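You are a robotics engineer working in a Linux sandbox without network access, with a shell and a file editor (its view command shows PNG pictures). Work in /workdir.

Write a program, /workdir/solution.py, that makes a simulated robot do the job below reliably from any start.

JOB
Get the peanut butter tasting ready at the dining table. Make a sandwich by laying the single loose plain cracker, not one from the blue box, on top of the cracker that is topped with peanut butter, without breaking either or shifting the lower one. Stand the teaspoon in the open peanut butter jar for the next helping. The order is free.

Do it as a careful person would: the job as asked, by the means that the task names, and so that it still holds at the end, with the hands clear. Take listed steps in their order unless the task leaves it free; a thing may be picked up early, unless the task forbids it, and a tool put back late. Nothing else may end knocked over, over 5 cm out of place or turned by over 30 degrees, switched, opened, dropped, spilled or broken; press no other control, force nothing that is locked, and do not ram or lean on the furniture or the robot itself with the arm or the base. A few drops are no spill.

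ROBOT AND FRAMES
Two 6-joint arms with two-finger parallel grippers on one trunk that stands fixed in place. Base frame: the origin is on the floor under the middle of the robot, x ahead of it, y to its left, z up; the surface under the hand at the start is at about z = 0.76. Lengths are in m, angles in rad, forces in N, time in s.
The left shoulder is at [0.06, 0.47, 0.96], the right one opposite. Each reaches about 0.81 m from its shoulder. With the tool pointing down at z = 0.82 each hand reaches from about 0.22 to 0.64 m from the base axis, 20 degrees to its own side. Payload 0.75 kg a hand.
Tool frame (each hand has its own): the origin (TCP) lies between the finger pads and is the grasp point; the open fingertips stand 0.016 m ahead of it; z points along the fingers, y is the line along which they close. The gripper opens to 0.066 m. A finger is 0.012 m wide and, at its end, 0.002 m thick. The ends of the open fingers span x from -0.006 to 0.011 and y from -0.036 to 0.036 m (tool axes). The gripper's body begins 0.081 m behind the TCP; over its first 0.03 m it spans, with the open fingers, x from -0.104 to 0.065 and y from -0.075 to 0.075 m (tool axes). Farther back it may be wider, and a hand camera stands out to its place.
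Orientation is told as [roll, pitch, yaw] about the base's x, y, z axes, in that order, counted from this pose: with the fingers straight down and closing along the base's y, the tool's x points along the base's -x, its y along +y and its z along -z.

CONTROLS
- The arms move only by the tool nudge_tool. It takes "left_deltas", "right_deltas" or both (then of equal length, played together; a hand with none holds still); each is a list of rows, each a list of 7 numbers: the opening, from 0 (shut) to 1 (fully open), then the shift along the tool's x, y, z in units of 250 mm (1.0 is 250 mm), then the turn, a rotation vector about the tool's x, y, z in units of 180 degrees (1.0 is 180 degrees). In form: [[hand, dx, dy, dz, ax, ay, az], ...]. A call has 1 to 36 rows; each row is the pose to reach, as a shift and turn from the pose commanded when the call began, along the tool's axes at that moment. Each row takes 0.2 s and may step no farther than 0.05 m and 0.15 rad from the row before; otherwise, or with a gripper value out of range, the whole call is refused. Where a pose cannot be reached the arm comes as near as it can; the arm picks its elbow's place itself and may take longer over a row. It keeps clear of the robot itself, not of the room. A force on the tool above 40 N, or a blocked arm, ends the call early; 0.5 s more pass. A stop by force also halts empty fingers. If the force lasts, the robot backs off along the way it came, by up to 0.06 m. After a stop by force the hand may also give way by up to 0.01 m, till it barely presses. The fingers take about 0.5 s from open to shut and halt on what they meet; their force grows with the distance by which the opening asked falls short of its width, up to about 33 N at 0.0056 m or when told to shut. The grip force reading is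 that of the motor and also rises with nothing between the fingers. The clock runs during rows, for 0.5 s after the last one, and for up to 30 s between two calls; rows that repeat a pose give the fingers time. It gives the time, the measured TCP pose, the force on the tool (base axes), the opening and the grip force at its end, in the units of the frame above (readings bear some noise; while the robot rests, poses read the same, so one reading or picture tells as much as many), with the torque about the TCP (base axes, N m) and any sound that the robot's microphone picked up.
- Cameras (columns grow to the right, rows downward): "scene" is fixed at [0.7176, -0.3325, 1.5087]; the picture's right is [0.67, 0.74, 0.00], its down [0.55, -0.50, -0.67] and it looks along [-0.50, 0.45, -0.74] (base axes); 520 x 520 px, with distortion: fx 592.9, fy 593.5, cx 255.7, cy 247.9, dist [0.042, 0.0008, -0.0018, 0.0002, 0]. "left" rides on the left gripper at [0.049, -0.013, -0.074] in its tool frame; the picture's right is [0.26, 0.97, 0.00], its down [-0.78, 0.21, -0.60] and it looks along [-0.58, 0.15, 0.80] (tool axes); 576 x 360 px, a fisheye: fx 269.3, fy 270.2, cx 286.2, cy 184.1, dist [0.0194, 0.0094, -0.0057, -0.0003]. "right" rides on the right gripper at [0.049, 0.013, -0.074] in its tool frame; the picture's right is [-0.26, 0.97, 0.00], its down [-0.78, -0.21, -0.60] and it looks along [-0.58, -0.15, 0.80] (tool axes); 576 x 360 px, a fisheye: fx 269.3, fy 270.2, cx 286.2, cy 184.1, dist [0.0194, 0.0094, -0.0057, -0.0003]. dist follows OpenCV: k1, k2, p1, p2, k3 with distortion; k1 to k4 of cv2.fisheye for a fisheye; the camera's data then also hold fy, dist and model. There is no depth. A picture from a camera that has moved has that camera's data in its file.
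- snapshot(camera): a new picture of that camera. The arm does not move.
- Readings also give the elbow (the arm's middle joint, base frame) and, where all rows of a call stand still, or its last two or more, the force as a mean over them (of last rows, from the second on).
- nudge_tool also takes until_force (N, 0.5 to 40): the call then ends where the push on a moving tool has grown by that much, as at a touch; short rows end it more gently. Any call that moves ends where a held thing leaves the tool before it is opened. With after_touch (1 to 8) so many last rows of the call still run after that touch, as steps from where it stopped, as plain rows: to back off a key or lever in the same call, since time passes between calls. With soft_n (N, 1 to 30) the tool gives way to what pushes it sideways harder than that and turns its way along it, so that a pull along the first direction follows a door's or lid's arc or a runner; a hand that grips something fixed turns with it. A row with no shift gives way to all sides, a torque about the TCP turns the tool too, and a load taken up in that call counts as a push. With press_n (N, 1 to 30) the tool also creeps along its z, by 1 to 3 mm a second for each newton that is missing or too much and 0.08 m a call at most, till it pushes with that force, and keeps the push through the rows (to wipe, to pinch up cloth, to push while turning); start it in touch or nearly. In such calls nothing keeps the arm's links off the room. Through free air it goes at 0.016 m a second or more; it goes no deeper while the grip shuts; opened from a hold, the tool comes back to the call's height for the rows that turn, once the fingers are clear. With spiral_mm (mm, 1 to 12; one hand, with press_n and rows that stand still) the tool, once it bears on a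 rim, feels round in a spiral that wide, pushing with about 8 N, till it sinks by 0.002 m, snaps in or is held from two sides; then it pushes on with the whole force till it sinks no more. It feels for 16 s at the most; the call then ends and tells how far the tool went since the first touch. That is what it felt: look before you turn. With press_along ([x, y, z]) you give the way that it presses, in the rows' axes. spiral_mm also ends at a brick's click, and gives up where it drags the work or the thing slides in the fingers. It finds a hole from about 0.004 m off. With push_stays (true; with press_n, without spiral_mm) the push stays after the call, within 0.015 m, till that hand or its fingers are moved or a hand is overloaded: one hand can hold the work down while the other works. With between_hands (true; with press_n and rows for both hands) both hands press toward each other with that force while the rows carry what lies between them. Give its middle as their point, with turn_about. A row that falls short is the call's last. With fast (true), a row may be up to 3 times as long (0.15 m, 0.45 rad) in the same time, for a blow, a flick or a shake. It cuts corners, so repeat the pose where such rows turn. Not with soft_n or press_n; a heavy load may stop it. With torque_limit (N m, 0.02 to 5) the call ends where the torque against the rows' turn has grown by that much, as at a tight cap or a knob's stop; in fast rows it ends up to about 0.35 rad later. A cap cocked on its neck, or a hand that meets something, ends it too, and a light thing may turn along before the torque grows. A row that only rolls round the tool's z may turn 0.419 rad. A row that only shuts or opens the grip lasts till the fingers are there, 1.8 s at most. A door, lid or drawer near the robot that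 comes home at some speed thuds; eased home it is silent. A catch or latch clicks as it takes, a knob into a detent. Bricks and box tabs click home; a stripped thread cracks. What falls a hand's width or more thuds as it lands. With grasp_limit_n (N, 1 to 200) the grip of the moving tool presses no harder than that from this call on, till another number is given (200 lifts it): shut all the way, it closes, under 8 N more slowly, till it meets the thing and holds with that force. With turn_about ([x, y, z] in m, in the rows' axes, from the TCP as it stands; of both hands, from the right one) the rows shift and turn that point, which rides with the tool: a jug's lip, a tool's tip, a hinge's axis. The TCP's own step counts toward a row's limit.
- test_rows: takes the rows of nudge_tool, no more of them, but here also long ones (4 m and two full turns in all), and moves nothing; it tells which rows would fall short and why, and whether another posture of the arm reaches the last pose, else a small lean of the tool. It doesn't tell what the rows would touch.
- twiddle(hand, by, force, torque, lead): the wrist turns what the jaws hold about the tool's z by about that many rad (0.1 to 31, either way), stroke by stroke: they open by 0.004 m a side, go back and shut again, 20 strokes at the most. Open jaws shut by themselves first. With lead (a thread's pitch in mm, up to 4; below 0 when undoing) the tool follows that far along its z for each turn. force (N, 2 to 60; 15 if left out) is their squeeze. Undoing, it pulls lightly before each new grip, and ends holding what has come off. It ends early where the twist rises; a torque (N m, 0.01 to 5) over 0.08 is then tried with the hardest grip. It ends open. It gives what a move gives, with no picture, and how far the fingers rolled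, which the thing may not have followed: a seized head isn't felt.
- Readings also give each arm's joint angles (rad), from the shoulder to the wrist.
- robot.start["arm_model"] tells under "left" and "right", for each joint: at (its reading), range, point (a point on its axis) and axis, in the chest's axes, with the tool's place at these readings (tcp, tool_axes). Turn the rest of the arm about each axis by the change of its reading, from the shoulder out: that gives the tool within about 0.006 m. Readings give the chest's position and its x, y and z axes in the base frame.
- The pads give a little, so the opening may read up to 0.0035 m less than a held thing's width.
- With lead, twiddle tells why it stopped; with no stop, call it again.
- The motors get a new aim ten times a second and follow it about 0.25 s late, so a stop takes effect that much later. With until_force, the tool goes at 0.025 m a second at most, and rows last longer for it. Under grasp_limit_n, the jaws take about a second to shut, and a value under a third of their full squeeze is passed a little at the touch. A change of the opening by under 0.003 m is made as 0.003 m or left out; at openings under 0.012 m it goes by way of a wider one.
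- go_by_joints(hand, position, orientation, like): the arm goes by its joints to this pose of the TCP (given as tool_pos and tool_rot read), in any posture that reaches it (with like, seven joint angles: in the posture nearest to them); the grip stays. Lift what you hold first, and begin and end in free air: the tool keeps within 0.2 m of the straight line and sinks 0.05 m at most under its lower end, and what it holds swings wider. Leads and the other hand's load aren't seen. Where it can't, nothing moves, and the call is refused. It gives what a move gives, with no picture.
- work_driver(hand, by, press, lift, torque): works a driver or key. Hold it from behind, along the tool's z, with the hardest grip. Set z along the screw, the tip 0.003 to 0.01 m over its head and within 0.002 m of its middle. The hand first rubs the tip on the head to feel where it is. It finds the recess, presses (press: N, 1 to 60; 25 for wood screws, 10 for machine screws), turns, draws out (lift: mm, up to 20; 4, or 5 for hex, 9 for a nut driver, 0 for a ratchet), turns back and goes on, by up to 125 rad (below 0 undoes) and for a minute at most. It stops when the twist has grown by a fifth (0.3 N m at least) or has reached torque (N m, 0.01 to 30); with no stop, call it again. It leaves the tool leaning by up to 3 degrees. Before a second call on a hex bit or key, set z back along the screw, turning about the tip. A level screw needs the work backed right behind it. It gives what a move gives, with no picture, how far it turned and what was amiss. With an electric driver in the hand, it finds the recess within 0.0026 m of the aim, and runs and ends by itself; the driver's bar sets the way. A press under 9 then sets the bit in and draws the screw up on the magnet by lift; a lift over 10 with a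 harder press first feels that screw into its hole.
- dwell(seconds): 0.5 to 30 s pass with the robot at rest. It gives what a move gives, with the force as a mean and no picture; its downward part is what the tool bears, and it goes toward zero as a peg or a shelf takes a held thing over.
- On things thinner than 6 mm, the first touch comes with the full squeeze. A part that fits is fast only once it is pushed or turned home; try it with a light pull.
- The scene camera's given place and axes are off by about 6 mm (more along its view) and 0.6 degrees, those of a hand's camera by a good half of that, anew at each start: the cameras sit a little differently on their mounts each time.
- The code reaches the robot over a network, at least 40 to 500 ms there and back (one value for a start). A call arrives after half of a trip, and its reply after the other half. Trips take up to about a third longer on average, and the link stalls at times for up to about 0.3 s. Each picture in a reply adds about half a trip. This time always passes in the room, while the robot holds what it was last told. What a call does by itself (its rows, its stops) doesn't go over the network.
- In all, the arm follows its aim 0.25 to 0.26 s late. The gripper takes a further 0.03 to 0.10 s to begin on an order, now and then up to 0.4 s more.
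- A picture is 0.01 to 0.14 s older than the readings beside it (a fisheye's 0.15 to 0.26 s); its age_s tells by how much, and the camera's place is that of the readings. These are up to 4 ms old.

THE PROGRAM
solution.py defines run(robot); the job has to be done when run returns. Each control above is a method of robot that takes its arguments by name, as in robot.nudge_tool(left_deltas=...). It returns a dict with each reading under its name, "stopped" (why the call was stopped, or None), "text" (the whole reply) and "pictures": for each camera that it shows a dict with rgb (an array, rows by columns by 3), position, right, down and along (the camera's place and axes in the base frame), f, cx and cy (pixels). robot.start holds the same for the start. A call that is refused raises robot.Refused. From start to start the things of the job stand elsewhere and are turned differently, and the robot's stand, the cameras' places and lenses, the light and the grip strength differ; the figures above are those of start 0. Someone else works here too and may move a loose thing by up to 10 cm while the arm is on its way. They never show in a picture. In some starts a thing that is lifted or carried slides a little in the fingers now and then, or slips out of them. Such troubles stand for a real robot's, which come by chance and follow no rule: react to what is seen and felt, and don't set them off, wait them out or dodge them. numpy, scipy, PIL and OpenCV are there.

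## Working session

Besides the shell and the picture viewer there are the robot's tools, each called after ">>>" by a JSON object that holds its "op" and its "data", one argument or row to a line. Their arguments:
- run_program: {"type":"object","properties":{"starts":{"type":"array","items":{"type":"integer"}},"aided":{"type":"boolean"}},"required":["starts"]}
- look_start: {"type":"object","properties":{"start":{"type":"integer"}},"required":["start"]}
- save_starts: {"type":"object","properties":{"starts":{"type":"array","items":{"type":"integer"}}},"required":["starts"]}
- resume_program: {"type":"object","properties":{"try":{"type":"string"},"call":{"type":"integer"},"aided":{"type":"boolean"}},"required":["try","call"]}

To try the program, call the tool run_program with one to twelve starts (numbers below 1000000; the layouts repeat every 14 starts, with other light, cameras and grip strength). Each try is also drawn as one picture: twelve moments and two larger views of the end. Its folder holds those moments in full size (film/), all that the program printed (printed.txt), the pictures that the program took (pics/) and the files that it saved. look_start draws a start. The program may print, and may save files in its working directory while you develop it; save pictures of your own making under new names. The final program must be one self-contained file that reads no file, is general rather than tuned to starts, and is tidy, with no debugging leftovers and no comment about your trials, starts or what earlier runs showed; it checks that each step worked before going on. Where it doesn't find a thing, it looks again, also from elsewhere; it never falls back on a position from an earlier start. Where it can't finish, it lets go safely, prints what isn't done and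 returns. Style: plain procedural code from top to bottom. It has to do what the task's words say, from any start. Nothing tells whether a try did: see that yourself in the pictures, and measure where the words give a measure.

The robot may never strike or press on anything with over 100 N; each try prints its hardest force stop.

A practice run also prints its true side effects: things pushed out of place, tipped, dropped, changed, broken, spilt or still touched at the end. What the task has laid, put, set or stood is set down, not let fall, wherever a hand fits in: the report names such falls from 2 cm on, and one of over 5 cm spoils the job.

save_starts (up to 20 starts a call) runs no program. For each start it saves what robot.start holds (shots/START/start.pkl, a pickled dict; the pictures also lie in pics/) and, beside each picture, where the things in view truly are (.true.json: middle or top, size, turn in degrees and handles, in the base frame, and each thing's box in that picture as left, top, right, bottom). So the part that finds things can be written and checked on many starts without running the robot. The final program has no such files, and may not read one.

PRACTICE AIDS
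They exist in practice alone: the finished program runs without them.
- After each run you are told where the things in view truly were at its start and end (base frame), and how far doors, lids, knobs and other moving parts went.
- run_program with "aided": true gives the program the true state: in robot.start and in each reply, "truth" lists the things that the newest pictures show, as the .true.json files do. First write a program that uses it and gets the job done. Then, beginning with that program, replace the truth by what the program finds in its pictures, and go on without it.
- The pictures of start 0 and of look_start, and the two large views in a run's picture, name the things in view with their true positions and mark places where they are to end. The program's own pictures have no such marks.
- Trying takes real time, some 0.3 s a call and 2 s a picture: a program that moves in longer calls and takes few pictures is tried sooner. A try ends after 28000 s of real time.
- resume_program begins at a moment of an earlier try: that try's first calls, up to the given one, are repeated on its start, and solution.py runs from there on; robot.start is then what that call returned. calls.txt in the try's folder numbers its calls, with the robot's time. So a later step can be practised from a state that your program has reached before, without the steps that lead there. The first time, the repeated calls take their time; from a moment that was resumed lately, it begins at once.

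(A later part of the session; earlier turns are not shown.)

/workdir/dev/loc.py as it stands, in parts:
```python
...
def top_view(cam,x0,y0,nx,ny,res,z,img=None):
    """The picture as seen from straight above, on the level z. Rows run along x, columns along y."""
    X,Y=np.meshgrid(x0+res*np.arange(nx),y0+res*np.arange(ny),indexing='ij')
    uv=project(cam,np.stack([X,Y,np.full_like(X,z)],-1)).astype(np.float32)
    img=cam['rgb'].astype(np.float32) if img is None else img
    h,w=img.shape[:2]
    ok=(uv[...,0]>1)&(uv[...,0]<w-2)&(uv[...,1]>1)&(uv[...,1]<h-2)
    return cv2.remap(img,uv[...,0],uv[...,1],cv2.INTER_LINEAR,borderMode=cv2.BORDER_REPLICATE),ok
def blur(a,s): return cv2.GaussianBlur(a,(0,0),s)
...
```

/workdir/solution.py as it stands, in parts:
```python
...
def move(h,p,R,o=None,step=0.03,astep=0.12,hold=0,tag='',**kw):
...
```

```bash
cd /workdir/dev && cat > det.py <<'E'
AREA=(0.14,0.74,-0.52,0.40)
def window(near,reach,res):
    x0,x1,y0,y1=AREA if near is None else (near[0]-reach,near[0]+reach,near[1]-reach,near[1]+reach)
    return x0,y0,int((x1-x0)/res),int((y1-y0)/res),res
def stencil(half,res,yaw):
    n=int(half/res); X,Y=np.meshgrid(np.arange(-n,n+1)*res,np.arange(-n,n+1)*res,indexing='ij')
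    return X*np.cos(yaw)+Y*np.sin(yaw),Y*np.cos(yaw)-X*np.sin(yaw)
def correlate(f,k): return cv2.filter2D(f.astype(np.float32),-1,k.astype(np.float32),borderType=cv2.BORDER_CONSTANT)
def mean_over(f,mask): return correlate(f,mask/mask.sum())
def ramp(v,lo,hi): return np.clip((v-lo)/(hi-lo),0,1)
def disc(r): return cv2.getStructuringElement(cv2.MORPH_ELLIPSE,(2*r+1,2*r+1))
HOLES=0.0088*np.array([(i,j) for i in range(-2,3) for j in range(-2,3) if (i+j)%2==0])
def best_turn(score,yaws,win):
    best=(-9,)
    for yaw in yaws:
        s=score(yaw); i,j=np.unravel_index(np.argmax(s),s.shape)
        if s[i,j]>best[0]: best=(float(s[i,j]),win[0]+i*win[4],win[1]+j*win[4],yaw)
    return best
def find_plain(cam,near=None,reach=0.15,z=TABLE+0.004):
    win=window(near,reach,0.001); v,ok=top_view(cam,*win,z)
    g=np.log(v[...,1:].mean(2)+30); f=(blur(g,3.0)-blur(g,1.0))*ok
    f=f/np.sqrt(blur(f*f,5)+0.004**2)
    def score(yaw):
        U,V=stencil(0.033,win[4],yaw); inside=(np.abs(U)<0.0225)&(np.abs(V)<0.0225)
        k=sum(np.exp(-((U-a)**2+(V-b)**2)/(2*0.0017**2)) for a,b in HOLES)
        k=(k-k[inside].mean())*inside
        return correlate(f,k/np.linalg.norm(k))/np.sqrt(np.maximum(correlate(f*f,inside),0)+100)
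    return best_turn(score,np.radians(np.arange(0,90,5)),win)
def cloth_relative(v,ok,res):
    """Colours as shares of the bare cloth's colour around them."""
    small=cv2.resize(v*ok[...,None],None,fx=res/0.004,fy=res/0.004,interpolation=cv2.INTER_AREA)
    med=cv2.medianBlur(cv2.morphologyEx(small,cv2.MORPH_CLOSE,disc(11)).astype(np.uint8),9).astype(np.float32)
    return (v+5)/(cv2.resize(med,v.shape[1::-1])+5)
def find_topped(cam,near=None,reach=0.15,dbg=False):
    win=window(near,reach,0.001); v,ok=top_view(cam,*win,TABLE+0.004); v=blur(v,0.7)
    rel=cloth_relative(v,ok,win[4]); 
    yellow=np.log(rel[...,:2].mean(2)/rel[...,2]); red=np.log(rel[...,0]/rel[...,1])
    butter=ramp(yellow,0.25,0.40)*ramp(red,0.03,0.12)*ok
    pale=ramp(yellow,0.03,0.10)*(1-ramp(yellow,0.28,0.42))*ramp(rel[...,0],0.70,0.85)*ok
    if dbg: return v,butter,pale
    U,V=stencil(0.03,win[4],0); r=np.hypot(U,V)
    core=ramp(mean_over(butter,r<0.013),0.5,0.95)*(1-ramp(mean_over(butter,(r>0.026)&(r<0.03)),0.35,0.7))
    def score(yaw):
        U,V=stencil(0.048,win[4],yaw); m=np.maximum(np.abs(U),np.abs(V))
        return core*(mean_over(pale,(m<0.026)&(np.hypot(U,V)>0.023))-mean_over(pale,(m>0.028)&(m<0.033)))
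    return best_turn(score,np.radians(np.arange(0,90,5)),win)
def spoon_shape(U,V,grow=0.0):
    bowl=((U-0.046)/(0.024+grow))**2+(V/(0.0145+grow))**2<1
    handle=(U>-0.07-grow)&(U<0.022)&(np.abs(V)<np.interp(U,(-0.06,0.01),(0.0042,0.0025))+grow)
    return bowl,handle
def find_spoon(cam,near=None,reach=0.2,dbg=False):
    win=window(near,reach,0.002); v,ok=top_view(cam,*win,TABLE+0.007,blur(cam['rgb'].astype(np.float32),0.5))
    g=v.max(2); back=cv2.morphologyEx(g,cv2.MORPH_CLOSE,disc(10))
    lit=ramp(back,0.25*np.percentile(back[ok],90),0.4*np.percentile(back[ok],90))*ok
    dark=ramp(1-(g+5)/(back+5),0.1,0.55)*lit
    thin=ramp(1-(g+5)/(cv2.morphologyEx(g,cv2.MORPH_CLOSE,disc(4))+5),0.05,0.45)*lit
    if dbg: return v,dark,thin
    def score(yaw):
        U,V=stencil(0.084,win[4],yaw); bowl,handle=spoon_shape(U,V)
        b1,h1=spoon_shape(U,V,0.004); b2,h2=spoon_shape(U,V,0.009); out=~(b1|h1)
        a=correlate(dark,bowl/bowl.sum()-(b2&out)/(b2&out).sum()); b=correlate(thin,handle/handle.sum()-(h2&out)/(h2&out).sum())
        return np.sqrt(np.maximum(a,0)*np.maximum(b,0))
    return best_turn(score,np.radians(np.arange(0,360,4)),win)
E
cat > a9.py <<'E'
for f in ('base','geo','loc','det'): exec(open(f+'.py').read())
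import sys
D=pickle.load(open('cal.pkl','rb'))
for name,fn,per in (('plain cracker',find_plain,90),('topped cracker',find_topped,90),('teaspoon',find_spoon,360)):
  if name[:2] not in sys.argv[1:]: continue
  for c in ('scene','left','right'):
    good=[];bad=[];ey=[];t0=time.time()
    for s in D:
        t=D[s]['th'][name]; r=fn(D[s][c]); e=np.hypot(r[1]-t['centre'][0],r[2]-t['centre'][1]); a=(np.degrees(r[3])-t['yaw']+per/2)%per-per/2
        (good if e<0.02 else bad).append((round(r[0],2),s))
        if e<0.02: ey.append(abs(a))
    print(name,c,len(good),'lowest good',sorted(good)[:6],'median',np.median([g[0] for g in good]),'\n    highest bad',sorted(bad)[::-1][:6],'yaw err',np.round(np.sort(ey)[-4:]),f'{(time.time()-t0)/60:.2f}s')
E
python3 a9.py pl to te
```

```text
plain cracker scene 60 lowest good [(0.46, 37), (0.67, 19), (0.67, 46), (0.69, 18), (0.69, 33), (0.7, 2)] median 0.76 
    highest bad [] yaw err [3. 3. 3. 3.] 0.57s
plain cracker left 55 lowest good [(0.49, 44), (0.6, 28), (0.62, 26), (0.62, 52), (0.63, 4), (0.7, 1)] median 0.81 
    highest bad [(0.46, 38), (0.4, 22), (0.39, 50), (0.39, 8), (0.37, 36)] yaw err [2. 2. 3. 3.] 0.60s
plain cracker right 51 lowest good [(0.51, 40), (0.52, 26), (0.57, 49), (0.7, 48), (0.77, 5), (0.77, 16)] median 0.84 
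    highest bad [(0.42, 12), (0.41, 18), (0.41, 8), (0.4, 50), (0.4, 36), (0.39, 53)] yaw err [2. 2. 3. 3.] 0.63s
topped cracker scene 60 lowest good [(0.3, 12), (0.58, 21), (0.6, 54), (0.69, 28), (0.72, 6), (0.74, 8)] median 0.83 
    highest bad [] yaw err [2. 2. 2. 2.] 0.87s
topped cracker left 12 lowest good [(0.23, 2), (0.24, 56), (0.32, 30), (0.64, 58), (0.67, 26), (0.71, 16)] median 0.73 
    highest bad [(0.31, 31), (0.29, 37), (0.26, 17), (0.25, 0), (0.24, 45), (0.22, 50)] yaw err [ 2.  3.  9. 11.] 0.89s
topped cracker right 53 lowest good [(0.17, 0), (0.17, 30), (0.19, 9), (0.2, 21), (0.22, 38), (0.23, 45)] median 0.57 
    highest bad [(0.25, 3), (0.22, 27), (0.21, 17), (0.19, 54), (0.16, 41), (0.14, 58)] yaw err [32. 35. 39. 44.] 0.92s
teaspoon scene 57 lowest good [(0.39, 12), (0.61, 39), (0.65, 59), (0.67, 8), (0.67, 21), (0.68, 3)] median 0.81 
    highest bad [(0.73, 14), (0.7, 32), (0.66, 28)] yaw err [ 4.  4.  4. 10.] 1.23s
teaspoon left 38 lowest good [(0.59, 22), (0.68, 37), (0.71, 43), (0.75, 30), (0.76, 8), (0.77, 2)] median 0.825 
    highest bad [(0.76, 1), (0.75, 29), (0.75, 15), (0.73, 57), (0.48, 12), (0.47, 55)] yaw err [1. 1. 1. 1.] 1.11s
teaspoon right 37 lowest good [(0.46, 39), (0.53, 18), (0.55, 5), (0.56, 31), (0.59, 21), (0.59, 45)] median 0.76 
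    highest bad [(0.55, 33), (0.55, 13), (0.54, 27), (0.53, 35), (0.52, 49), (0.52, 28)] yaw err [4. 4. 4. 4.] 1.16s
```

```bash
cd /workdir/dev && cat > a10.py <<'E'
for f in ('base','geo','loc','det'): exec(open(f+'.py').read())
D=pickle.load(open('cal.pkl','rb'))
rows=[]
for s,c in ((14,'scene'),(32,'scene'),(12,'scene'),(1,'left'),(33,'right'),(13,'right')):
    v,d,t=find_spoon(D[s][c],dbg=True); r=find_spoon(D[s][c]); v=v.astype(np.uint8).copy()
    p=np.array([(r[2]-AREA[2])/.002,(r[1]-AREA[0])/.002]); u=np.array([np.sin(r[3]),np.cos(r[3])])
    cv2.line(v,tuple((p-35*u).astype(int)),tuple((p+35*u).astype(int)),(255,0,0),1)
    rows.append(np.hstack([v,(np.dstack([d,t,t])*255).astype(np.uint8)]))
cv2.imwrite('../pics/a.png',np.hstack([np.vstack(rows[:3]),np.vstack(rows[3:])])[...,::-1])
E
python3 a10.py
```

```text
(no output)
```

View /workdir/pics/a.png

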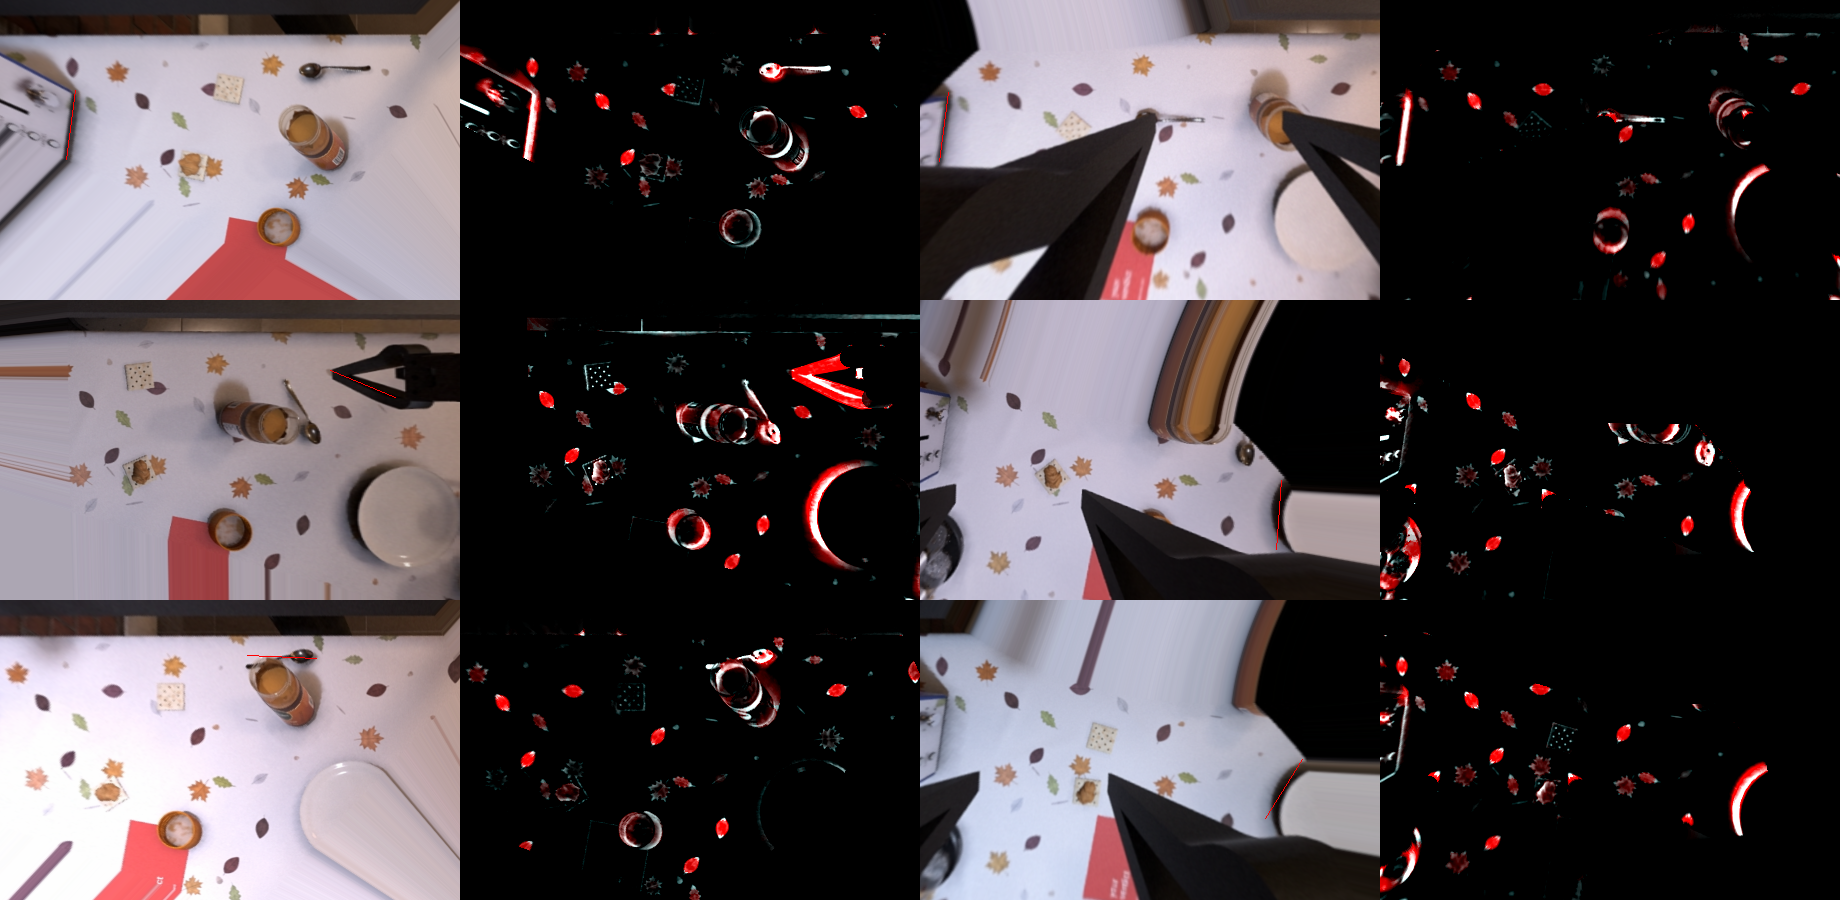

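```bash
cd /workdir/dev && python3 - <<'E'
s=open('det.py').read()
s=s[:s.index('def find_spoon')]+'''def find_spoon(cam,near=None,reach=0.2,dbg=False):
    win=window(near,reach,0.002); v,ok=top_view(cam,*win,TABLE+0.007,blur(cam['rgb'].astype(np.float32),0.5))
    g=v.max(2); back=cv2.morphologyEx(g,cv2.MORPH_CLOSE,disc(10)); white=np.percentile(back[ok],90)
    dark=np.where(ok,ramp(1-(g+5)/(np.maximum(back,0.6*white)+5),0.1,0.55),0.5)
    def score(yaw):
        U,V=stencil(0.084,win[4],yaw); bowl,handle=spoon_shape(U,V)
        b1,h1=spoon_shape(U,V,0.004); b2,h2=spoon_shape(U,V,0.009); halo=(b2|h2)&~(b1|h1)
        pairs=[(bowl&(V>0.006),halo&(U>0.025)&(V>0)),(bowl&(V<-0.006),halo&(U>0.025)&(V<0)),
               (bowl&(U>0.055),halo&(U>0.066)),(handle&(U<-0.05),halo&(U<-0.066)),
               (handle&(U>-0.02),halo&(np.abs(U)<0.02)),(handle&(U<-0.02),halo&(U<-0.02))]
        parts=[np.maximum(correlate(dark,a/a.sum()-b/b.sum()),0.01) for a,b in pairs]
        return np.prod(parts,0)**(1/6)
    return best_turn(score,np.radians(np.arange(0,360,5)),win)
def jar_score(cam,win):
    """How much like the jar's outline each place looks from this camera: 1 fully, 0 not or unseen."""
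    v=blur(cam['rgb'].astype(np.float32),0.7); t,ok=top_view(cam,*window(None,0,0.004),TABLE,v)
    lum=t.mean(2)[ok]; cloth=np.median(t[ok][lum>np.percentile(lum,70)],0)
    rel=(v+5)/(cloth+5); warm=np.log(rel[...,0]/rel[...,2])
    brown=ramp(warm,0.15,0.45)*(1-ramp(rel[...,2],0.55,0.75))*ramp(np.log(rel[...,1]/rel[...,2]),-0.05,0.08)
    U,V=stencil(0.05,win[4],0); r=np.hypot(U,V); away=np.arctan2(V,U)
    X,Y=np.meshgrid(win[0]+win[4]*np.arange(win[2]),win[1]+win[4]*np.arange(win[3]),indexing='ij')
    levels=[top_view(cam,*win,TABLE+h,brown) for h in (0.005,0.03,0.055,0.075)]
    views=[a*ok for a,ok in levels]
    body=np.prod([mean_over(a,r<0.033) for a in views],0)**0.25
    return body,views
def find_jar(cams,near=None,reach=0.2):
    win=window(near,reach,0.002)
    s=sum(jar_score(c,win)[0]**2 for c in cams)
    return best_turn(lambda yaw:s,[0],win)
'''
open('det.py','w').write(s)
E
python3 a9.py te
cat > a11.py <<'E'
for f in ('base','geo','loc','det'): exec(open(f+'.py').read())
D=pickle.load(open('cal.pkl','rb'))
for cs in (['scene'],['left'],['scene','left','right']):
    E=[]
    for s in D:
        t=D[s]['th']['peanut butter jar']; r=find_jar([D[s][c] for c in cs]); E.append((round(1000*np.hypot(r[1]-t['centre'][0],r[2]-t['centre'][1])),round(r[0],2),s))
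    print(cs,np.median([e[0] for e in E]),sorted(E)[-8:],sorted(e[1] for e in E)[:4])
E
python3 a11.py
```

```text
teaspoon scene 55 lowest good [(0.48, 12), (0.5, 27), (0.55, 39), (0.59, 3), (0.6, 8), (0.61, 21)] median 0.76 
    highest bad [(0.56, 32), (0.49, 28), (0.48, 41), (0.47, 55), (0.47, 13)] yaw err [4. 4. 4. 5.] 2.87s
teaspoon left 35 lowest good [(0.55, 58), (0.56, 15), (0.58, 34), (0.59, 43), (0.61, 16), (0.62, 48)] median 0.75 
    highest bad [(0.57, 30), (0.57, 1), (0.54, 59), (0.54, 40), (0.54, 27), (0.54, 7)] yaw err [2. 3. 3. 4.] 3.39s
teaspoon right 28 lowest good [(0.58, 25), (0.61, 46), (0.63, 52), (0.64, 37), (0.66, 9), (0.66, 59)] median 0.72 
    highest bad [(0.58, 45), (0.57, 54), (0.57, 3), (0.56, 5), (0.55, 56), (0.55, 49)] yaw err [3. 4. 4. 4.] 2.96s<string>:74: RuntimeWarning: invalid value encountered in power
Traceback (most recent call last):
  File "/workdir/dev/a11.py", line 6, in <module>
    t=D[s]['th']['peanut butter jar']; r=find_jar([D[s][c] for c in cs]); E.append((round(1000*np.hypot(r[1]-t['centre'][0],r[2]-t['centre'][1])),round(r[0],2),s))
                                                                                                        ~^^^
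IndexError: tuple index out of range
```

```bash
cd /workdir/dev && python3 - <<'E'
s=open('det.py').read()
s=s.replace("dark=np.where(ok,ramp(1-(g+5)/(np.maximum(back,0.6*white)+5),0.1,0.55),0.5)",
"dark=ramp(1-(g+5)/(back+5),0.1,0.55)*ramp(back,0.25*white,0.4*white)*ok\n    other=np.maximum(dark,1-ramp(back,0.3*white,0.55*white)*ok)")
s=s.replace("correlate(dark,a/a.sum()-b/b.sum())","mean_over(dark,a)-mean_over(other,b)")
s=s.replace("body=np.prod([mean_over(a,r<0.033) for a in views],0)**0.25","body=np.prod([np.maximum(mean_over(a,r<0.033),0) for a in views],0)**0.25")
open('det.py','w').write(s)
E
python3 a9.py te & python3 a11.py; wait
```

```text
['scene'] 13.0 [(304, 0.98, 45), (306, 0.97, 3), (330, 0.98, 11), (344, 0.94, 51), (397, 0.93, 9), (404, 0.98, 23), (505, 0.95, 6), (566, 1.0, 31)] [0.71, 0.73, 0.74, 0.76]
['left'] 405.0 [(573, 1.0, 16), (611, 0.86, 25), (617, 1.0, 10), (656, 0.93, 1), (659, 0.98, 42), (688, 0.9, 57), (698, 1.0, 8), (719, 0.97, 15)] [0.37, 0.76, 0.81, 0.86]
['scene', 'left', 'right'] 6.0 [(9, 2.47, 38), (9, 2.58, 44), (9, 2.65, 15), (11, 2.4, 54), (12, 2.49, 52), (213, 1.3, 7), (259, 2.3, 59), (515, 1.82, 6)] [1.3, 1.39, 1.42, 1.52]
Still running in the background as job /tmp/bash_jobs.1000/6963e0d38d08 (pid 1853).
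```

```bash
cat /tmp/bash_jobs.1000/6963e0d38d08/stdout | tail -6; cd /workdir/dev && cat > p0_head.py <<'E'
import cv2
import numpy as np
from scipy.ndimage import map_coordinates
from scipy.optimize import least_squares, minimize
from scipy.spatial.transform import Rotation

TABLE = 0.76
UP = np.array([0.0, 0.0, 1.0])
HANDS = ("left", "right")
JOINTS = [0, 1, 3, 4, 5, 6]              # the six moving joints among the seven readings
FULL_OPEN = 0.066
TIP = np.array([0.0035, 0.0, 0.016])     # middle of the fingertips in the tool frame

S = {}                                   # the robot, its last reply, the map, the arms, the things


# ---------------------------------------------------------------- geometry

def rotv(w):
    return cv2.Rodrigues(np.asarray(w, float))[0]


def vrot(R):
    return Rotation.from_matrix(R).as_rotvec()


def tidy_rotation(M):
    return Rotation.from_matrix(M).as_matrix()


def heading(yaw):
    return np.array([np.cos(yaw), np.sin(yaw), 0.0])


def tool_axes(yaw, lean=0.0):
    """Fingers down with the camera looking toward yaw; lean swings the fingers that way."""
    return rotv(yaw * UP) @ rotv([0, -lean, 0]) @ np.diag([-1.0, 1.0, -1.0])


def camera_of(picture):
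    axes = np.array([picture["right"], picture["down"], picture["along"]]).T
    return dict(p=np.array(picture["position"], float), R=tidy_rotation(axes),
                f=np.array([picture["f"], picture["fy"]]), c=np.array([picture["cx"], picture["cy"]]),
                dist=np.array(picture["dist"]), fisheye=picture["model"] == "fisheye",
                rgb=picture["rgb"].astype(np.float32))


def shifted(cam, x):
    return dict(cam, p=cam["p"] + x[:3], R=rotv(x[3:]) @ cam["R"])


def project(cam, points):
    X = (np.asarray(points, float) - cam["p"]) @ cam["R"]
    k = cam["dist"]
    if cam["fisheye"]:
        r = np.hypot(X[..., 0], X[..., 1]) + 1e-12
        t = np.arctan2(r, X[..., 2])
        t2 = np.minimum(t, 1.4) ** 2
        xy = X[..., :2] * (t * (1 + t2 * (k[0] + t2 * (k[1] + t2 * (k[2] + t2 * k[3])))) / r)[..., None]
    else:
        z = np.maximum(X[..., 2], 1e-3)
        x, y = X[..., 0] / z, X[..., 1] / z
        r2 = np.minimum(x * x + y * y, 2.0)
        g = 1 + r2 * (k[0] + r2 * (k[1] + r2 * k[4]))
        xy = np.stack([x * g + 2 * k[2] * x * y + k[3] * (r2 + 2 * x * x),
                       y * g + 2 * k[3] * x * y + k[2] * (r2 + 2 * y * y)], -1)
    return xy * cam["f"] + cam["c"]


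def in_picture(cam, uv):
    rows, cols = cam["rgb"].shape[:2]
    inside = (uv[..., 0] > 1) & (uv[..., 0] < cols - 2) & (uv[..., 1] > 1) & (uv[..., 1] < rows - 2)
    if cam["fisheye"]:
        inside &= np.linalg.norm((uv - cam["c"]) / cam["f"], axis=-1) < 1.08
    return inside


def rays_to(cam, points):
    d = points - cam["p"]
    return d / np.linalg.norm(d, axis=1, keepdims=True) @ cam["R"]


def top_view(cam, win, z, image=None):
    """The picture as seen from straight above on the level z: rows along x, columns along y."""
    x0, y0, nx, ny, res = win
    X, Y = np.meshgrid(x0 + res * np.arange(nx), y0 + res * np.arange(ny), indexing="ij")
    uv = project(cam, np.stack([X, Y, np.full_like(X, z)], -1)).astype(np.float32)
    image = cam["rgb"] if image is None else image
    view = cv2.remap(image, uv[..., 0], uv[..., 1], cv2.INTER_LINEAR, borderMode=cv2.BORDER_REPLICATE)
    return view, in_picture(cam, uv)


def sample(image, uv):
    return map_coordinates(image, [uv[..., 1], uv[..., 0]], order=1, mode="nearest")


def blur(image, sigma):
    return cv2.GaussianBlur(image, (0, 0), sigma)


def disc(radius):
    return cv2.getStructuringElement(cv2.MORPH_ELLIPSE, (2 * radius + 1, 2 * radius + 1))


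def ramp(value, low, high):
    return np.clip((value - low) / (high - low), 0, 1)


E
cat > p1_map.py <<'E'
# ---------------------------------------------------------------- where a camera truly is
# The joint readings are some degrees off, so every hand picture is matched with a map of the
# print on the table, which is made from the first pictures.

MAP = (0.05, -0.75, 640, 1000, 0.0015)
PATCH = 14


def print_view(cam):
    view, seen = top_view(cam, MAP, TABLE)
    grey = np.log(0.6 * view[..., 2] + 0.4 * view[..., 1] + 25)
    return (blur(grey, 0.8) - blur(grey, 3.5)) * seen, seen, view


def map_points(cells):
    return np.c_[MAP[0] + MAP[4] * cells[:, 0], MAP[1] + MAP[4] * cells[:, 1], np.full(len(cells), TABLE)]


def add_marks(marks, cam):
    """The marks, and with them the spots on the cloth that this picture shows beyond them."""
    detail, seen, view = print_view(cam)
    light = view.mean(2)
    cloth = ((light > 0.45 * np.percentile(light[seen], 85)) & seen).astype(np.uint8)
    cloth = cv2.erode(cv2.morphologyEx(cloth, cv2.MORPH_CLOSE, disc(11)) * seen, disc(15))
    corner = blur(cv2.cornerMinEigenVal(detail, 9), 3) * cloth
    peaks = np.argwhere((corner == cv2.dilate(corner, disc(10))) & (corner > 0.01 * corner.max()))
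    marks = list(marks)
    for (i, j), point in zip(peaks, map_points(peaks)):
        steep = cam["p"][2] - TABLE > 0.45 * np.linalg.norm(point - cam["p"])
        inside = min(i, j, MAP[2] - i, MAP[3] - j) > 60
        if steep and inside and all(np.hypot(i - a, j - b) > 11 for a, b, _ in marks):
            marks.append((i, j, detail[i - PATCH:i + PATCH + 1, j - PATCH:j + PATCH + 1].copy()))
    return marks


def match_marks(marks, cam, reach, least):
    """Table points of the marks that are found, the camera's rays to them, and their likeness."""
    detail, seen, _ = print_view(cam)
    found, span = [], PATCH + reach
    for i, j, patch in marks:
        if not seen[i, j]:
            continue
        s = cv2.matchTemplate(detail[i - span:i + span + 1, j - span:j + span + 1], patch, cv2.TM_CCOEFF_NORMED)
        a, b = np.array(np.unravel_index(np.argmax(s[1:-1, 1:-1]), (2 * reach - 1,) * 2)) + 1
        if s[a, b] > least:
            fine = [np.clip((hi - lo) / (4 * s[a, b] - 2 * hi - 2 * lo + 1e-9), -1, 1)
                    for lo, hi in ((s[a - 1, b], s[a + 1, b]), (s[a, b - 1], s[a, b + 1]))]
            found.append([i, j, i + a + fine[0] - reach, j + b + fine[1] - reach, s[a, b]])
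    found = np.array(found).reshape(-1, 5)
    return map_points(found[:, :2]), rays_to(cam, map_points(found[:, 2:4])), found[:, 4]


def mark_errors(cam, points, rays):
    """How far the rays land from their marks, in units of what is to be expected."""
    d = rays @ cam["R"].T
    height = cam["p"][2] - TABLE
    length = height / np.maximum(-d[:, 2:], 0.05)
    return (cam["p"] + d * length - points)[:, :2] / (0.0004 + 0.0012 * length ** 2 / height)


def locate(marks, cam, doubt):
    """The shift and turn, with the covariance doubt beforehand, that fit a picture to the map."""
    weight = np.linalg.inv(np.linalg.cholesky(doubt))
    rng = np.random.default_rng(0)
    x = np.zeros(6)

    def fit(use, start):
        return least_squares(lambda v: np.r_[mark_errors(shifted(cam, v), points[use], rays[use]).ravel(), weight @ v],
                             start, method="lm", x_scale=np.sqrt(np.diag(doubt)))

    def misses(v):
        return np.linalg.norm(mark_errors(shifted(cam, v), points, rays), axis=1)

    first = 36 if np.trace(doubt[3:, 3:]) > 0.002 else 14
    for reach, least, limit, draws in ((first, 0.5, 5.0, 40), (7, 0.6, 3.0, 12), (4, 0.65, 2.5, 8)):
        points, rays, like = match_marks(marks, shifted(cam, x), reach, least)
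        if len(points) < 4:
            return None
        odds = like ** 6 / np.sum(like ** 6)
        trials = [fit(rng.choice(len(points), 3, False, odds), x).x for _ in range(draws)]
        x = min(trials, key=lambda v: np.sum(np.minimum(misses(v) / limit, 1) ** 2) + 0.1 * np.sum((weight @ v) ** 2))
        for _ in range(2):
            good = misses(x) < limit
            if good.sum() < 4:
                return None
            result = fit(good, x)
            x = result.x
    return dict(x=x, doubt=np.linalg.inv(result.jac.T @ result.jac), points=points[good], rays=rays[good])


def true_scene_camera(scene, hand_cams):
    """The scene camera, its tilt corrected by what the hand cameras see of the same table."""
    marks = add_marks([], scene)
    spread = np.array([0.007] * 3 + [0.045] * 3)
    fits = [(cam, locate(marks, cam, np.diag(2 * spread ** 2))) for cam in hand_cams]
    fits = [(cam, fit, rays_to(scene, fit["points"])) for cam, fit in fits if fit]
    spreads = np.r_[[0.007] * 6, np.tile(spread, len(fits))]

    def residuals(x):
        moved, parts = shifted(scene, x[:6]), [x / spreads]
        for k, (cam, fit, rays) in enumerate(fits, 1):
            d = rays @ moved["R"].T
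            points = moved["p"] + d * (TABLE - moved["p"][2]) / d[:, 2:]
            e = mark_errors(shifted(cam, x[6 * k:6 * k + 6]), points, fit["rays"])
            parts.append((2 * e / (1 + np.sum(e * e, 1, keepdims=True) / 0.36) ** 0.35).ravel())
        return np.concatenate(parts)

    start = np.concatenate([np.zeros(6)] + [fit["x"] for _, fit, _ in fits])
    return shifted(scene, least_squares(residuals, start, x_scale=spreads, method="lm").x[:6])


def mount_of(hand, picture):
    """The hand camera's pose in the tool frame, fitted to the outlines of the open fingertips."""
    side = 1 if hand == "right" else -1
    axes = [[-0.2562 * side, 0.9666, 0], [-0.7755, -0.2055 * side, -0.5969], [-0.577, -0.153 * side, 0.8023]]
    cam = dict(camera_of(picture), p=np.array([0.0486, 0.0129 * side, -0.0738]), R=tidy_rotation(np.array(axes).T))
    points, along = [], []
    for s in (-1, 1):
        corners = np.array([[0.0123, s * 0.0438, -0.004], [0.0089, s * 0.033, 0.016],
                            [-0.0015, s * 0.033, 0.016], [-0.0051, s * 0.033, -0.004]])
        for a, b in zip(corners, corners[1:]):
            points += [a + t * (b - a) for t in np.linspace(0.15, 0.85, 8)]
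            along += [0.01 * s * (b - a)] * 8
    points, along = np.array(points), np.array(along)

    def contrast(offsets, grey, gap):
        uv = project(cam, points - offsets)
        t = project(cam, points + along - offsets) - uv
        out = gap * t[..., ::-1] * [-1, 1] / np.linalg.norm(t, axis=-1, keepdims=True)
        return (sample(grey, uv + out) - sample(grey, uv - out)).mean(-1)

    grey = cam["rgb"].mean(2)
    steps = np.arange(-12, 13) * 0.001
    grid = np.stack(np.meshgrid(steps, steps, steps[::2]), -1).reshape(-1, 1, 3)
    offset = grid[np.argmax(contrast(grid, blur(np.sqrt(grey), 1.5), 3.0)), 0]
    sharp = blur(grey, 0.8)
    offset = minimize(lambda o: -contrast(o, sharp, 1.2), offset, method="Nelder-Mead",
                      options=dict(initial_simplex=offset + 0.0007 * np.r_[np.zeros((1, 3)), np.eye(3)], xatol=2e-5)).x
    return cam["p"] + offset, cam["R"]


E
cat > p2_arm.py <<'E'
# ---------------------------------------------------------------- the arms

def new_arm(hand, start):
    model = start["arm_model"][hand]
    chest = np.array(start["chest position"])
    axis = np.array(model["axis"])[JOINTS]
    at = np.array(model["at"])[JOINTS]
    return dict(at=at, limits=np.array(model["range"])[JOINTS], point=np.array(model["point"])[JOINTS] + chest,
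                axis=axis / np.linalg.norm(axis, axis=1, keepdims=True), tcp=np.array(model["tcp"]) + chest,
                R=tidy_rotation(np.array(model["tool_axes"]).T), mount=mount_of(hand, start["pictures"][hand]),
                aim=at.copy(), opening=1.0, lead=FIRST_LEAD.copy(), seen_at=at.copy(),
                error=np.zeros(9), doubt=np.diag(np.array([0.02] * 3 + [0.04] * 3 + [0.006] * 3) ** 2))


def forward(arm, q):
    """TCP, tool axes, Jacobian and joint places for these joint angles."""
    R, t, axes, places = np.eye(3), np.zeros(3), [], []
    for axis, point, turn in zip(arm["axis"], arm["point"], q - arm["at"]):
        axes.append(R @ axis)
        places.append(R @ point + t)
        R = R @ rotv(axis * turn)
        t = places[-1] - R @ point
    p, axes, places = R @ arm["tcp"] + t, np.array(axes), np.array(places)
    return p, R @ arm["R"], np.r_[np.cross(axes, p - places).T, axes.T], places


def true_pose(hand, q=None):
    """Where the tool truly is at these readings, the present ones if none are given."""
    arm = S[hand]
    p, R = forward(arm, (joints(hand) if q is None else q) + arm["error"][:6])[:2]
    return p + arm["error"][6:], R


def solve(hand, p, R, near):
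    """The readings, close to near, at which the tool truly has this pose; None if there are none."""
    arm = S[hand]
    q = near + arm["error"][:6]
    for _ in range(40):
        now, axes, J, _ = forward(arm, q)
        miss = np.r_[p - arm["error"][6:] - now, vrot(R @ axes.T)]
        if np.abs(miss).max() < 2e-5:
            q = q - arm["error"][:6]
            return q if np.all((q > arm["limits"][:, 0] + 0.06) & (q < arm["limits"][:, 1] - 0.06)) else None
        step = J.T @ np.linalg.solve(J @ J.T + 1e-5 * np.eye(6), miss)
        q = q + step * min(1.0, 0.4 / np.abs(step).max())
    return None


def joints(hand):
    return np.array(S["reply"][hand + "_joint angles"])[JOINTS]


def hand_camera(hand, picture):
    """The picture with its camera's true pose. The arm's errors are learnt from it on the way."""
    arm, q = S[hand], joints(hand)
    moved = np.abs(q - arm["seen_at"]).max()
    arm["doubt"] = arm["doubt"] + np.diag(np.r_[[0.001 + 0.004 * min(moved, 1)] * 6, [0.0002 + 0.001 * min(moved, 1)] * 3] ** 2)
    arm["seen_at"] = q

    def expected():
        p, R = true_pose(hand)
        return dict(camera_of(picture), p=p + R @ arm["mount"][0], R=R @ arm["mount"][1])

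    cam = expected()
    p, _, J, _ = forward(arm, q + arm["error"][:6])
    J[:3] += np.cross(J[3:].T, cam["p"] - p).T
    J = np.c_[J, np.eye(6)[:, :3]]
    before = J @ arm["doubt"] @ J.T
    fit = locate(S["marks"], cam, before)
    if fit:
        gain = arm["doubt"] @ J.T @ np.linalg.inv(before)
        arm["error"] = arm["error"] + gain @ fit["x"]
        arm["doubt"] = arm["doubt"] + gain @ (fit["doubt"] - before) @ gain.T
        dbg("   seen", hand, len(fit["points"]), fit["x"][:3] * 1000, np.degrees(fit["x"][3:]), "err", arm["error"] * 1000)
    else:
        dbg("   NOT located", hand)
    return dict(expected(), located=fit is not None)


def look(name):
    picture = S["robot"].snapshot(camera=name)["pictures"][name]
    return dict(S["scene"], rgb=picture["rgb"].astype(np.float32)) if name == "scene" else hand_camera(name, picture)


# A joint with friction stops short of its aim. Row 0 is how far beyond the goal to aim when the
# joint turns down, row 1 when it turns up. The values are learnt from every move.
FIRST_LEAD = np.array([[-0.003, -0.024, -0.003, -0.007, -0.006, -0.005], [0.003, 0.008, 0.007, 0.007, 0.005, 0.005]])


def play(hand, aims, **options):
    """Send the joint aims as rows, one aim to a row."""
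    arm = S[hand]
    for first in range(0, len(aims), 36):
        p0, R0 = forward(arm, arm["aim"])[:2]
        rows = []
        for aim in aims[first:first + 36]:
            p, R = forward(arm, aim)[:2]
            rows.append([float(v) for v in (arm["opening"], *(R0.T @ (p - p0) / 0.25), *(vrot(R0.T @ R) / np.pi))])
        S["reply"] = S["robot"].nudge_tool(**{hand + "_deltas": rows}, **options)
        arm["aim"] = aim.copy()
        if S["reply"]["stopped"]:
            dbg("   STOPPED", S["reply"]["stopped"])
            arm["aim"] = joints(hand)
            return False
    return True


def follow(hand, path, speed=0.12, **options):
    """Go through the joint postures of the path at about this speed, leading each joint."""
    arm = S[hand]
    aims, before, way = [arm["aim"]], joints(hand), np.zeros(6)
    lead = arm["aim"] - before
    for q in path:
        turning = np.abs(q - before) > 0.0012
        way = np.where(turning, np.sign(q - before), way)
        lead = np.where(turning, np.where(way > 0, arm["lead"][1], arm["lead"][0]), np.where(way == 0, arm["lead"].mean(0), lead))
        a, b = forward(arm, before), forward(arm, q)
        last = aims[-1]
        rows = max(np.linalg.norm(b[0] - a[0]) / (0.2 * speed), np.linalg.norm(vrot(a[1].T @ b[1])) / min(speed, 0.1),
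                   np.abs(q + lead - last).max() / 0.09, np.abs(q + lead - last).sum() / 0.14)
        aims += list(np.linspace(last, q + lead, int(rows) + 2)[1:])
        before = q
    start = joints(hand)
    if not play(hand, aims[1:] + aims[-1:], **options):
        return False
    q = joints(hand)
    for j in np.nonzero(way)[0]:
        side, lag = int(way[j] > 0), arm["aim"][j] - q[j]
        if (q[j] - start[j]) * way[j] > 0.001 or (path[-1][j] - q[j]) * way[j] > 0:
            arm["lead"][side, j] = np.clip(0.3 * arm["lead"][side, j] + 0.7 * lag, *(FIRST_LEAD[side, j] + np.array([-0.015, 0.015])))
    return True


def rest(hand):
    """Aim at where the arm is, so that it neither creeps on nor presses."""
    arm = S[hand]
    goal = joints(hand) + arm["lead"].mean(0)
    play(hand, list(np.linspace(arm["aim"], goal, int(np.abs(goal - arm["aim"]).sum() / 0.12) + 2)[1:]))


def settle(hand, p, R, within=0.001, tries=5):
    """Small corrections till the tool truly has this pose. Gives what is left of the distance."""
    for _ in range(tries + 1):
        now, axes = true_pose(hand)
        off, turn = np.linalg.norm(now - p), np.linalg.norm(vrot(axes.T @ R))
        dbg("   settle", (now - p) * 1000, np.degrees(vrot(axes @ R.T)), S["reply"][hand + "_contact_force"])
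        q = solve(hand, p, R, joints(hand))
        if (off < within and turn < 8 * within) or q is None or _ == tries:
            break
        follow(hand, [q], speed=0.05)
    rest(hand)
    return off


def line(hand, p, R, start=None):
    """Joint postures along the straight line to this pose; None if it cannot be followed."""
    q = joints(hand) if start is None else start
    p0, R0 = true_pose(hand, q)
    turn = vrot(R0.T @ R)
    steps = int(max(np.linalg.norm(p - p0) / 0.015, np.linalg.norm(turn) / 0.09)) + 1
    path = []
    for t in np.arange(1, steps + 1) / steps:
        nxt = solve(hand, p0 + t * (p - p0), R0 @ rotv(t * turn), q)
        if nxt is None or np.abs(nxt - q).max() > 0.45:
            return None
        path.append(nxt)
        q = nxt
    return path


def set_grip(hand, width, rows=4, **options):
    """Open or shut the fingers where the hand is. Gives the opening that they reach."""
    S[hand]["opening"] = float(np.clip(width / FULL_OPEN, 0, 1))
    play(hand, [S[hand]["aim"]] * rows, **options)
    return S["reply"][hand + "_opening"]


def set_up(robot):
    S.clear()
    S.update(robot=robot, reply=robot.start)
    pictures = robot.start["pictures"]
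    for hand in HANDS:
        S[hand] = new_arm(hand, robot.start)
    S["scene"] = true_scene_camera(camera_of(pictures["scene"]), [camera_of(pictures[hand]) for hand in HANDS])
    S["marks"] = add_marks([], S["scene"])
    cams = [hand_camera(hand, pictures[hand]) for hand in HANDS]
    for cam in cams:
        if cam["located"]:
            S["marks"] = add_marks(S["marks"], cam)
    return [S["scene"]] + cams


E
cat > devwrap.py <<'E'


import pickle, time
np.set_printoptions(precision=1, suppress=True, linewidth=200)
LOG = []
def dbg(*a): print(f"[{S['reply']['clock']:.0f}]", *a)
def truth(name):
    for k, kw, r in LOG[::-1]:
        for x in r.get('truth') or []:
            if x['name'] == name: return x
def tr(*names):
    for n in names:
        x = truth(n); dbg('TRUTH', n, {k: v for k, v in x.items() if k not in ('name', 'size', 'box')} if x else None)
class Proxy:
    def __init__(s, robot): s._r = robot; s.start = robot.start; s.Refused = robot.Refused; LOG.append(('start', {}, robot.start))
    def __getattr__(s, n):
        f = getattr(s._r, n)
        def g(**kw):
            r = f(**kw); LOG.append((n, kw, r))
            if 'sound' in r['text'] or 'hear' in r['text']: print('SOUND', [l for l in r['text'].split('\n') if 'sound' in l or 'hear' in l])
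            return r
        return g
_run = run
def run(robot):
    try: _run(Proxy(robot))
    finally: pickle.dump(LOG, open('log.pkl', 'wb'))
E
python3 - <<'E'
s=open('det.py').read()
import re
s=s.replace('top_view(cam,*win,','top_view(cam,win,').replace('top_view(cam,*window(None,0,0.004),','top_view(cam,window(None,0,0.004),')
s=re.sub(r'def ramp.*\n','',s); s=re.sub(r'def disc.*\n','',s)
open('det2.py','w').write(s)
E
cat > e3.py <<'E'
def goto(h,p,R,speed=0.12,within=0.001):
    follow(h,line(h,p,R),speed); return settle(h,p,R,within)
def run(robot):
    cams=set_up(robot); dbg(len(S['marks']),S['right']['mount'][0]*1000)
    pl=find_plain(cams[0]); tp=find_topped(cams[0]); dbg(pl,tp)
    goto('left',np.array([0.25,0.35,1.08]),tool_axes(0),within=0.02)
    h='right'; yaw=(pl[3]+np.pi/4)%(np.pi/2)-np.pi/4; R=tool_axes(yaw)
    for z in (0.06,0.015):
        goto(h,np.array([pl[1],pl[2],TABLE+z])-R@TIP,R)
        c=look(h); pl=find_plain(c,pl[1:3],0.06); dbg(pl)
    goto(h,np.array([pl[1],pl[2],TABLE+0.015])-R@TIP,R)
    goto(h,np.array([pl[1],pl[2],TABLE+0.001])-R@TIP,R,speed=0.03)
    c=look(h); dbg(find_plain(c,pl[1:3],0.06),(true_pose(h)[0]+R@TIP)*1000); tr('plain cracker')
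    dbg(set_grip(h,0,rows=8,grasp_limit_n=4),S['reply'][h+'_grip_force']); look(h); tr('plain cracker')
    goto(h,np.array([pl[1],pl[2],TABLE+0.035])-R@TIP,R,speed=0.05); look(h); tr('plain cracker'); dbg(S['reply'][h+'_opening'],S['reply'][h+'_grip_force'])
    yaw=(tp[3]+np.pi/4)%(np.pi/2)-np.pi/4; R=tool_axes(yaw)
    goto(h,np.array([tp[1],tp[2],TABLE+0.035])-R@TIP,R); look(h); look('scene'); tr('plain cracker','topped cracker')
    for z in (0.020,0.016,0.013,0.010,0.007,0.004):
        p=np.array([tp[1],tp[2],TABLE+z])-R@TIP
        follow(h,line(h,p,R),0.02); dbg(z,(true_pose(h)[0]+R@TIP)*1000,S['reply'][h+'_contact_force'],S['reply'][h+'_opening']); look(h); tr('plain cracker','topped cracker','peanut butter dollop')
    rest(h); set_grip(h,0.066)
    goto(h,np.array([tp[1],tp[2],TABLE+0.08])-R@TIP,R,speed=0.05); look(h); tr('plain cracker','topped cracker','peanut butter dollop')
E
cat p0_head.py p1_map.py p2_arm.py det2.py e3.py devwrap.py > ../solution.py
```

```text
['scene'] 13.0 [(304, 0.98, 45), (306, 0.97, 3), (330, 0.98, 11), (344, 0.94, 51), (397, 0.93, 9), (404, 0.98, 23), (505, 0.95, 6), (566, 1.0, 31)] [0.71, 0.73, 0.74, 0.76]
['left'] 405.0 [(573, 1.0, 16), (611, 0.86, 25), (617, 1.0, 10), (656, 0.93, 1), (659, 0.98, 42), (688, 0.9, 57), (698, 1.0, 8), (719, 0.97, 15)] [0.37, 0.76, 0.81, 0.86]
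['scene', 'left', 'right'] 6.0 [(9, 2.47, 38), (9, 2.58, 44), (9, 2.65, 15), (11, 2.4, 54), (12, 2.49, 52), (213, 1.3, 7), (259, 2.3, 59), (515, 1.82, 6)] [1.3, 1.39, 1.42, 1.52]
```

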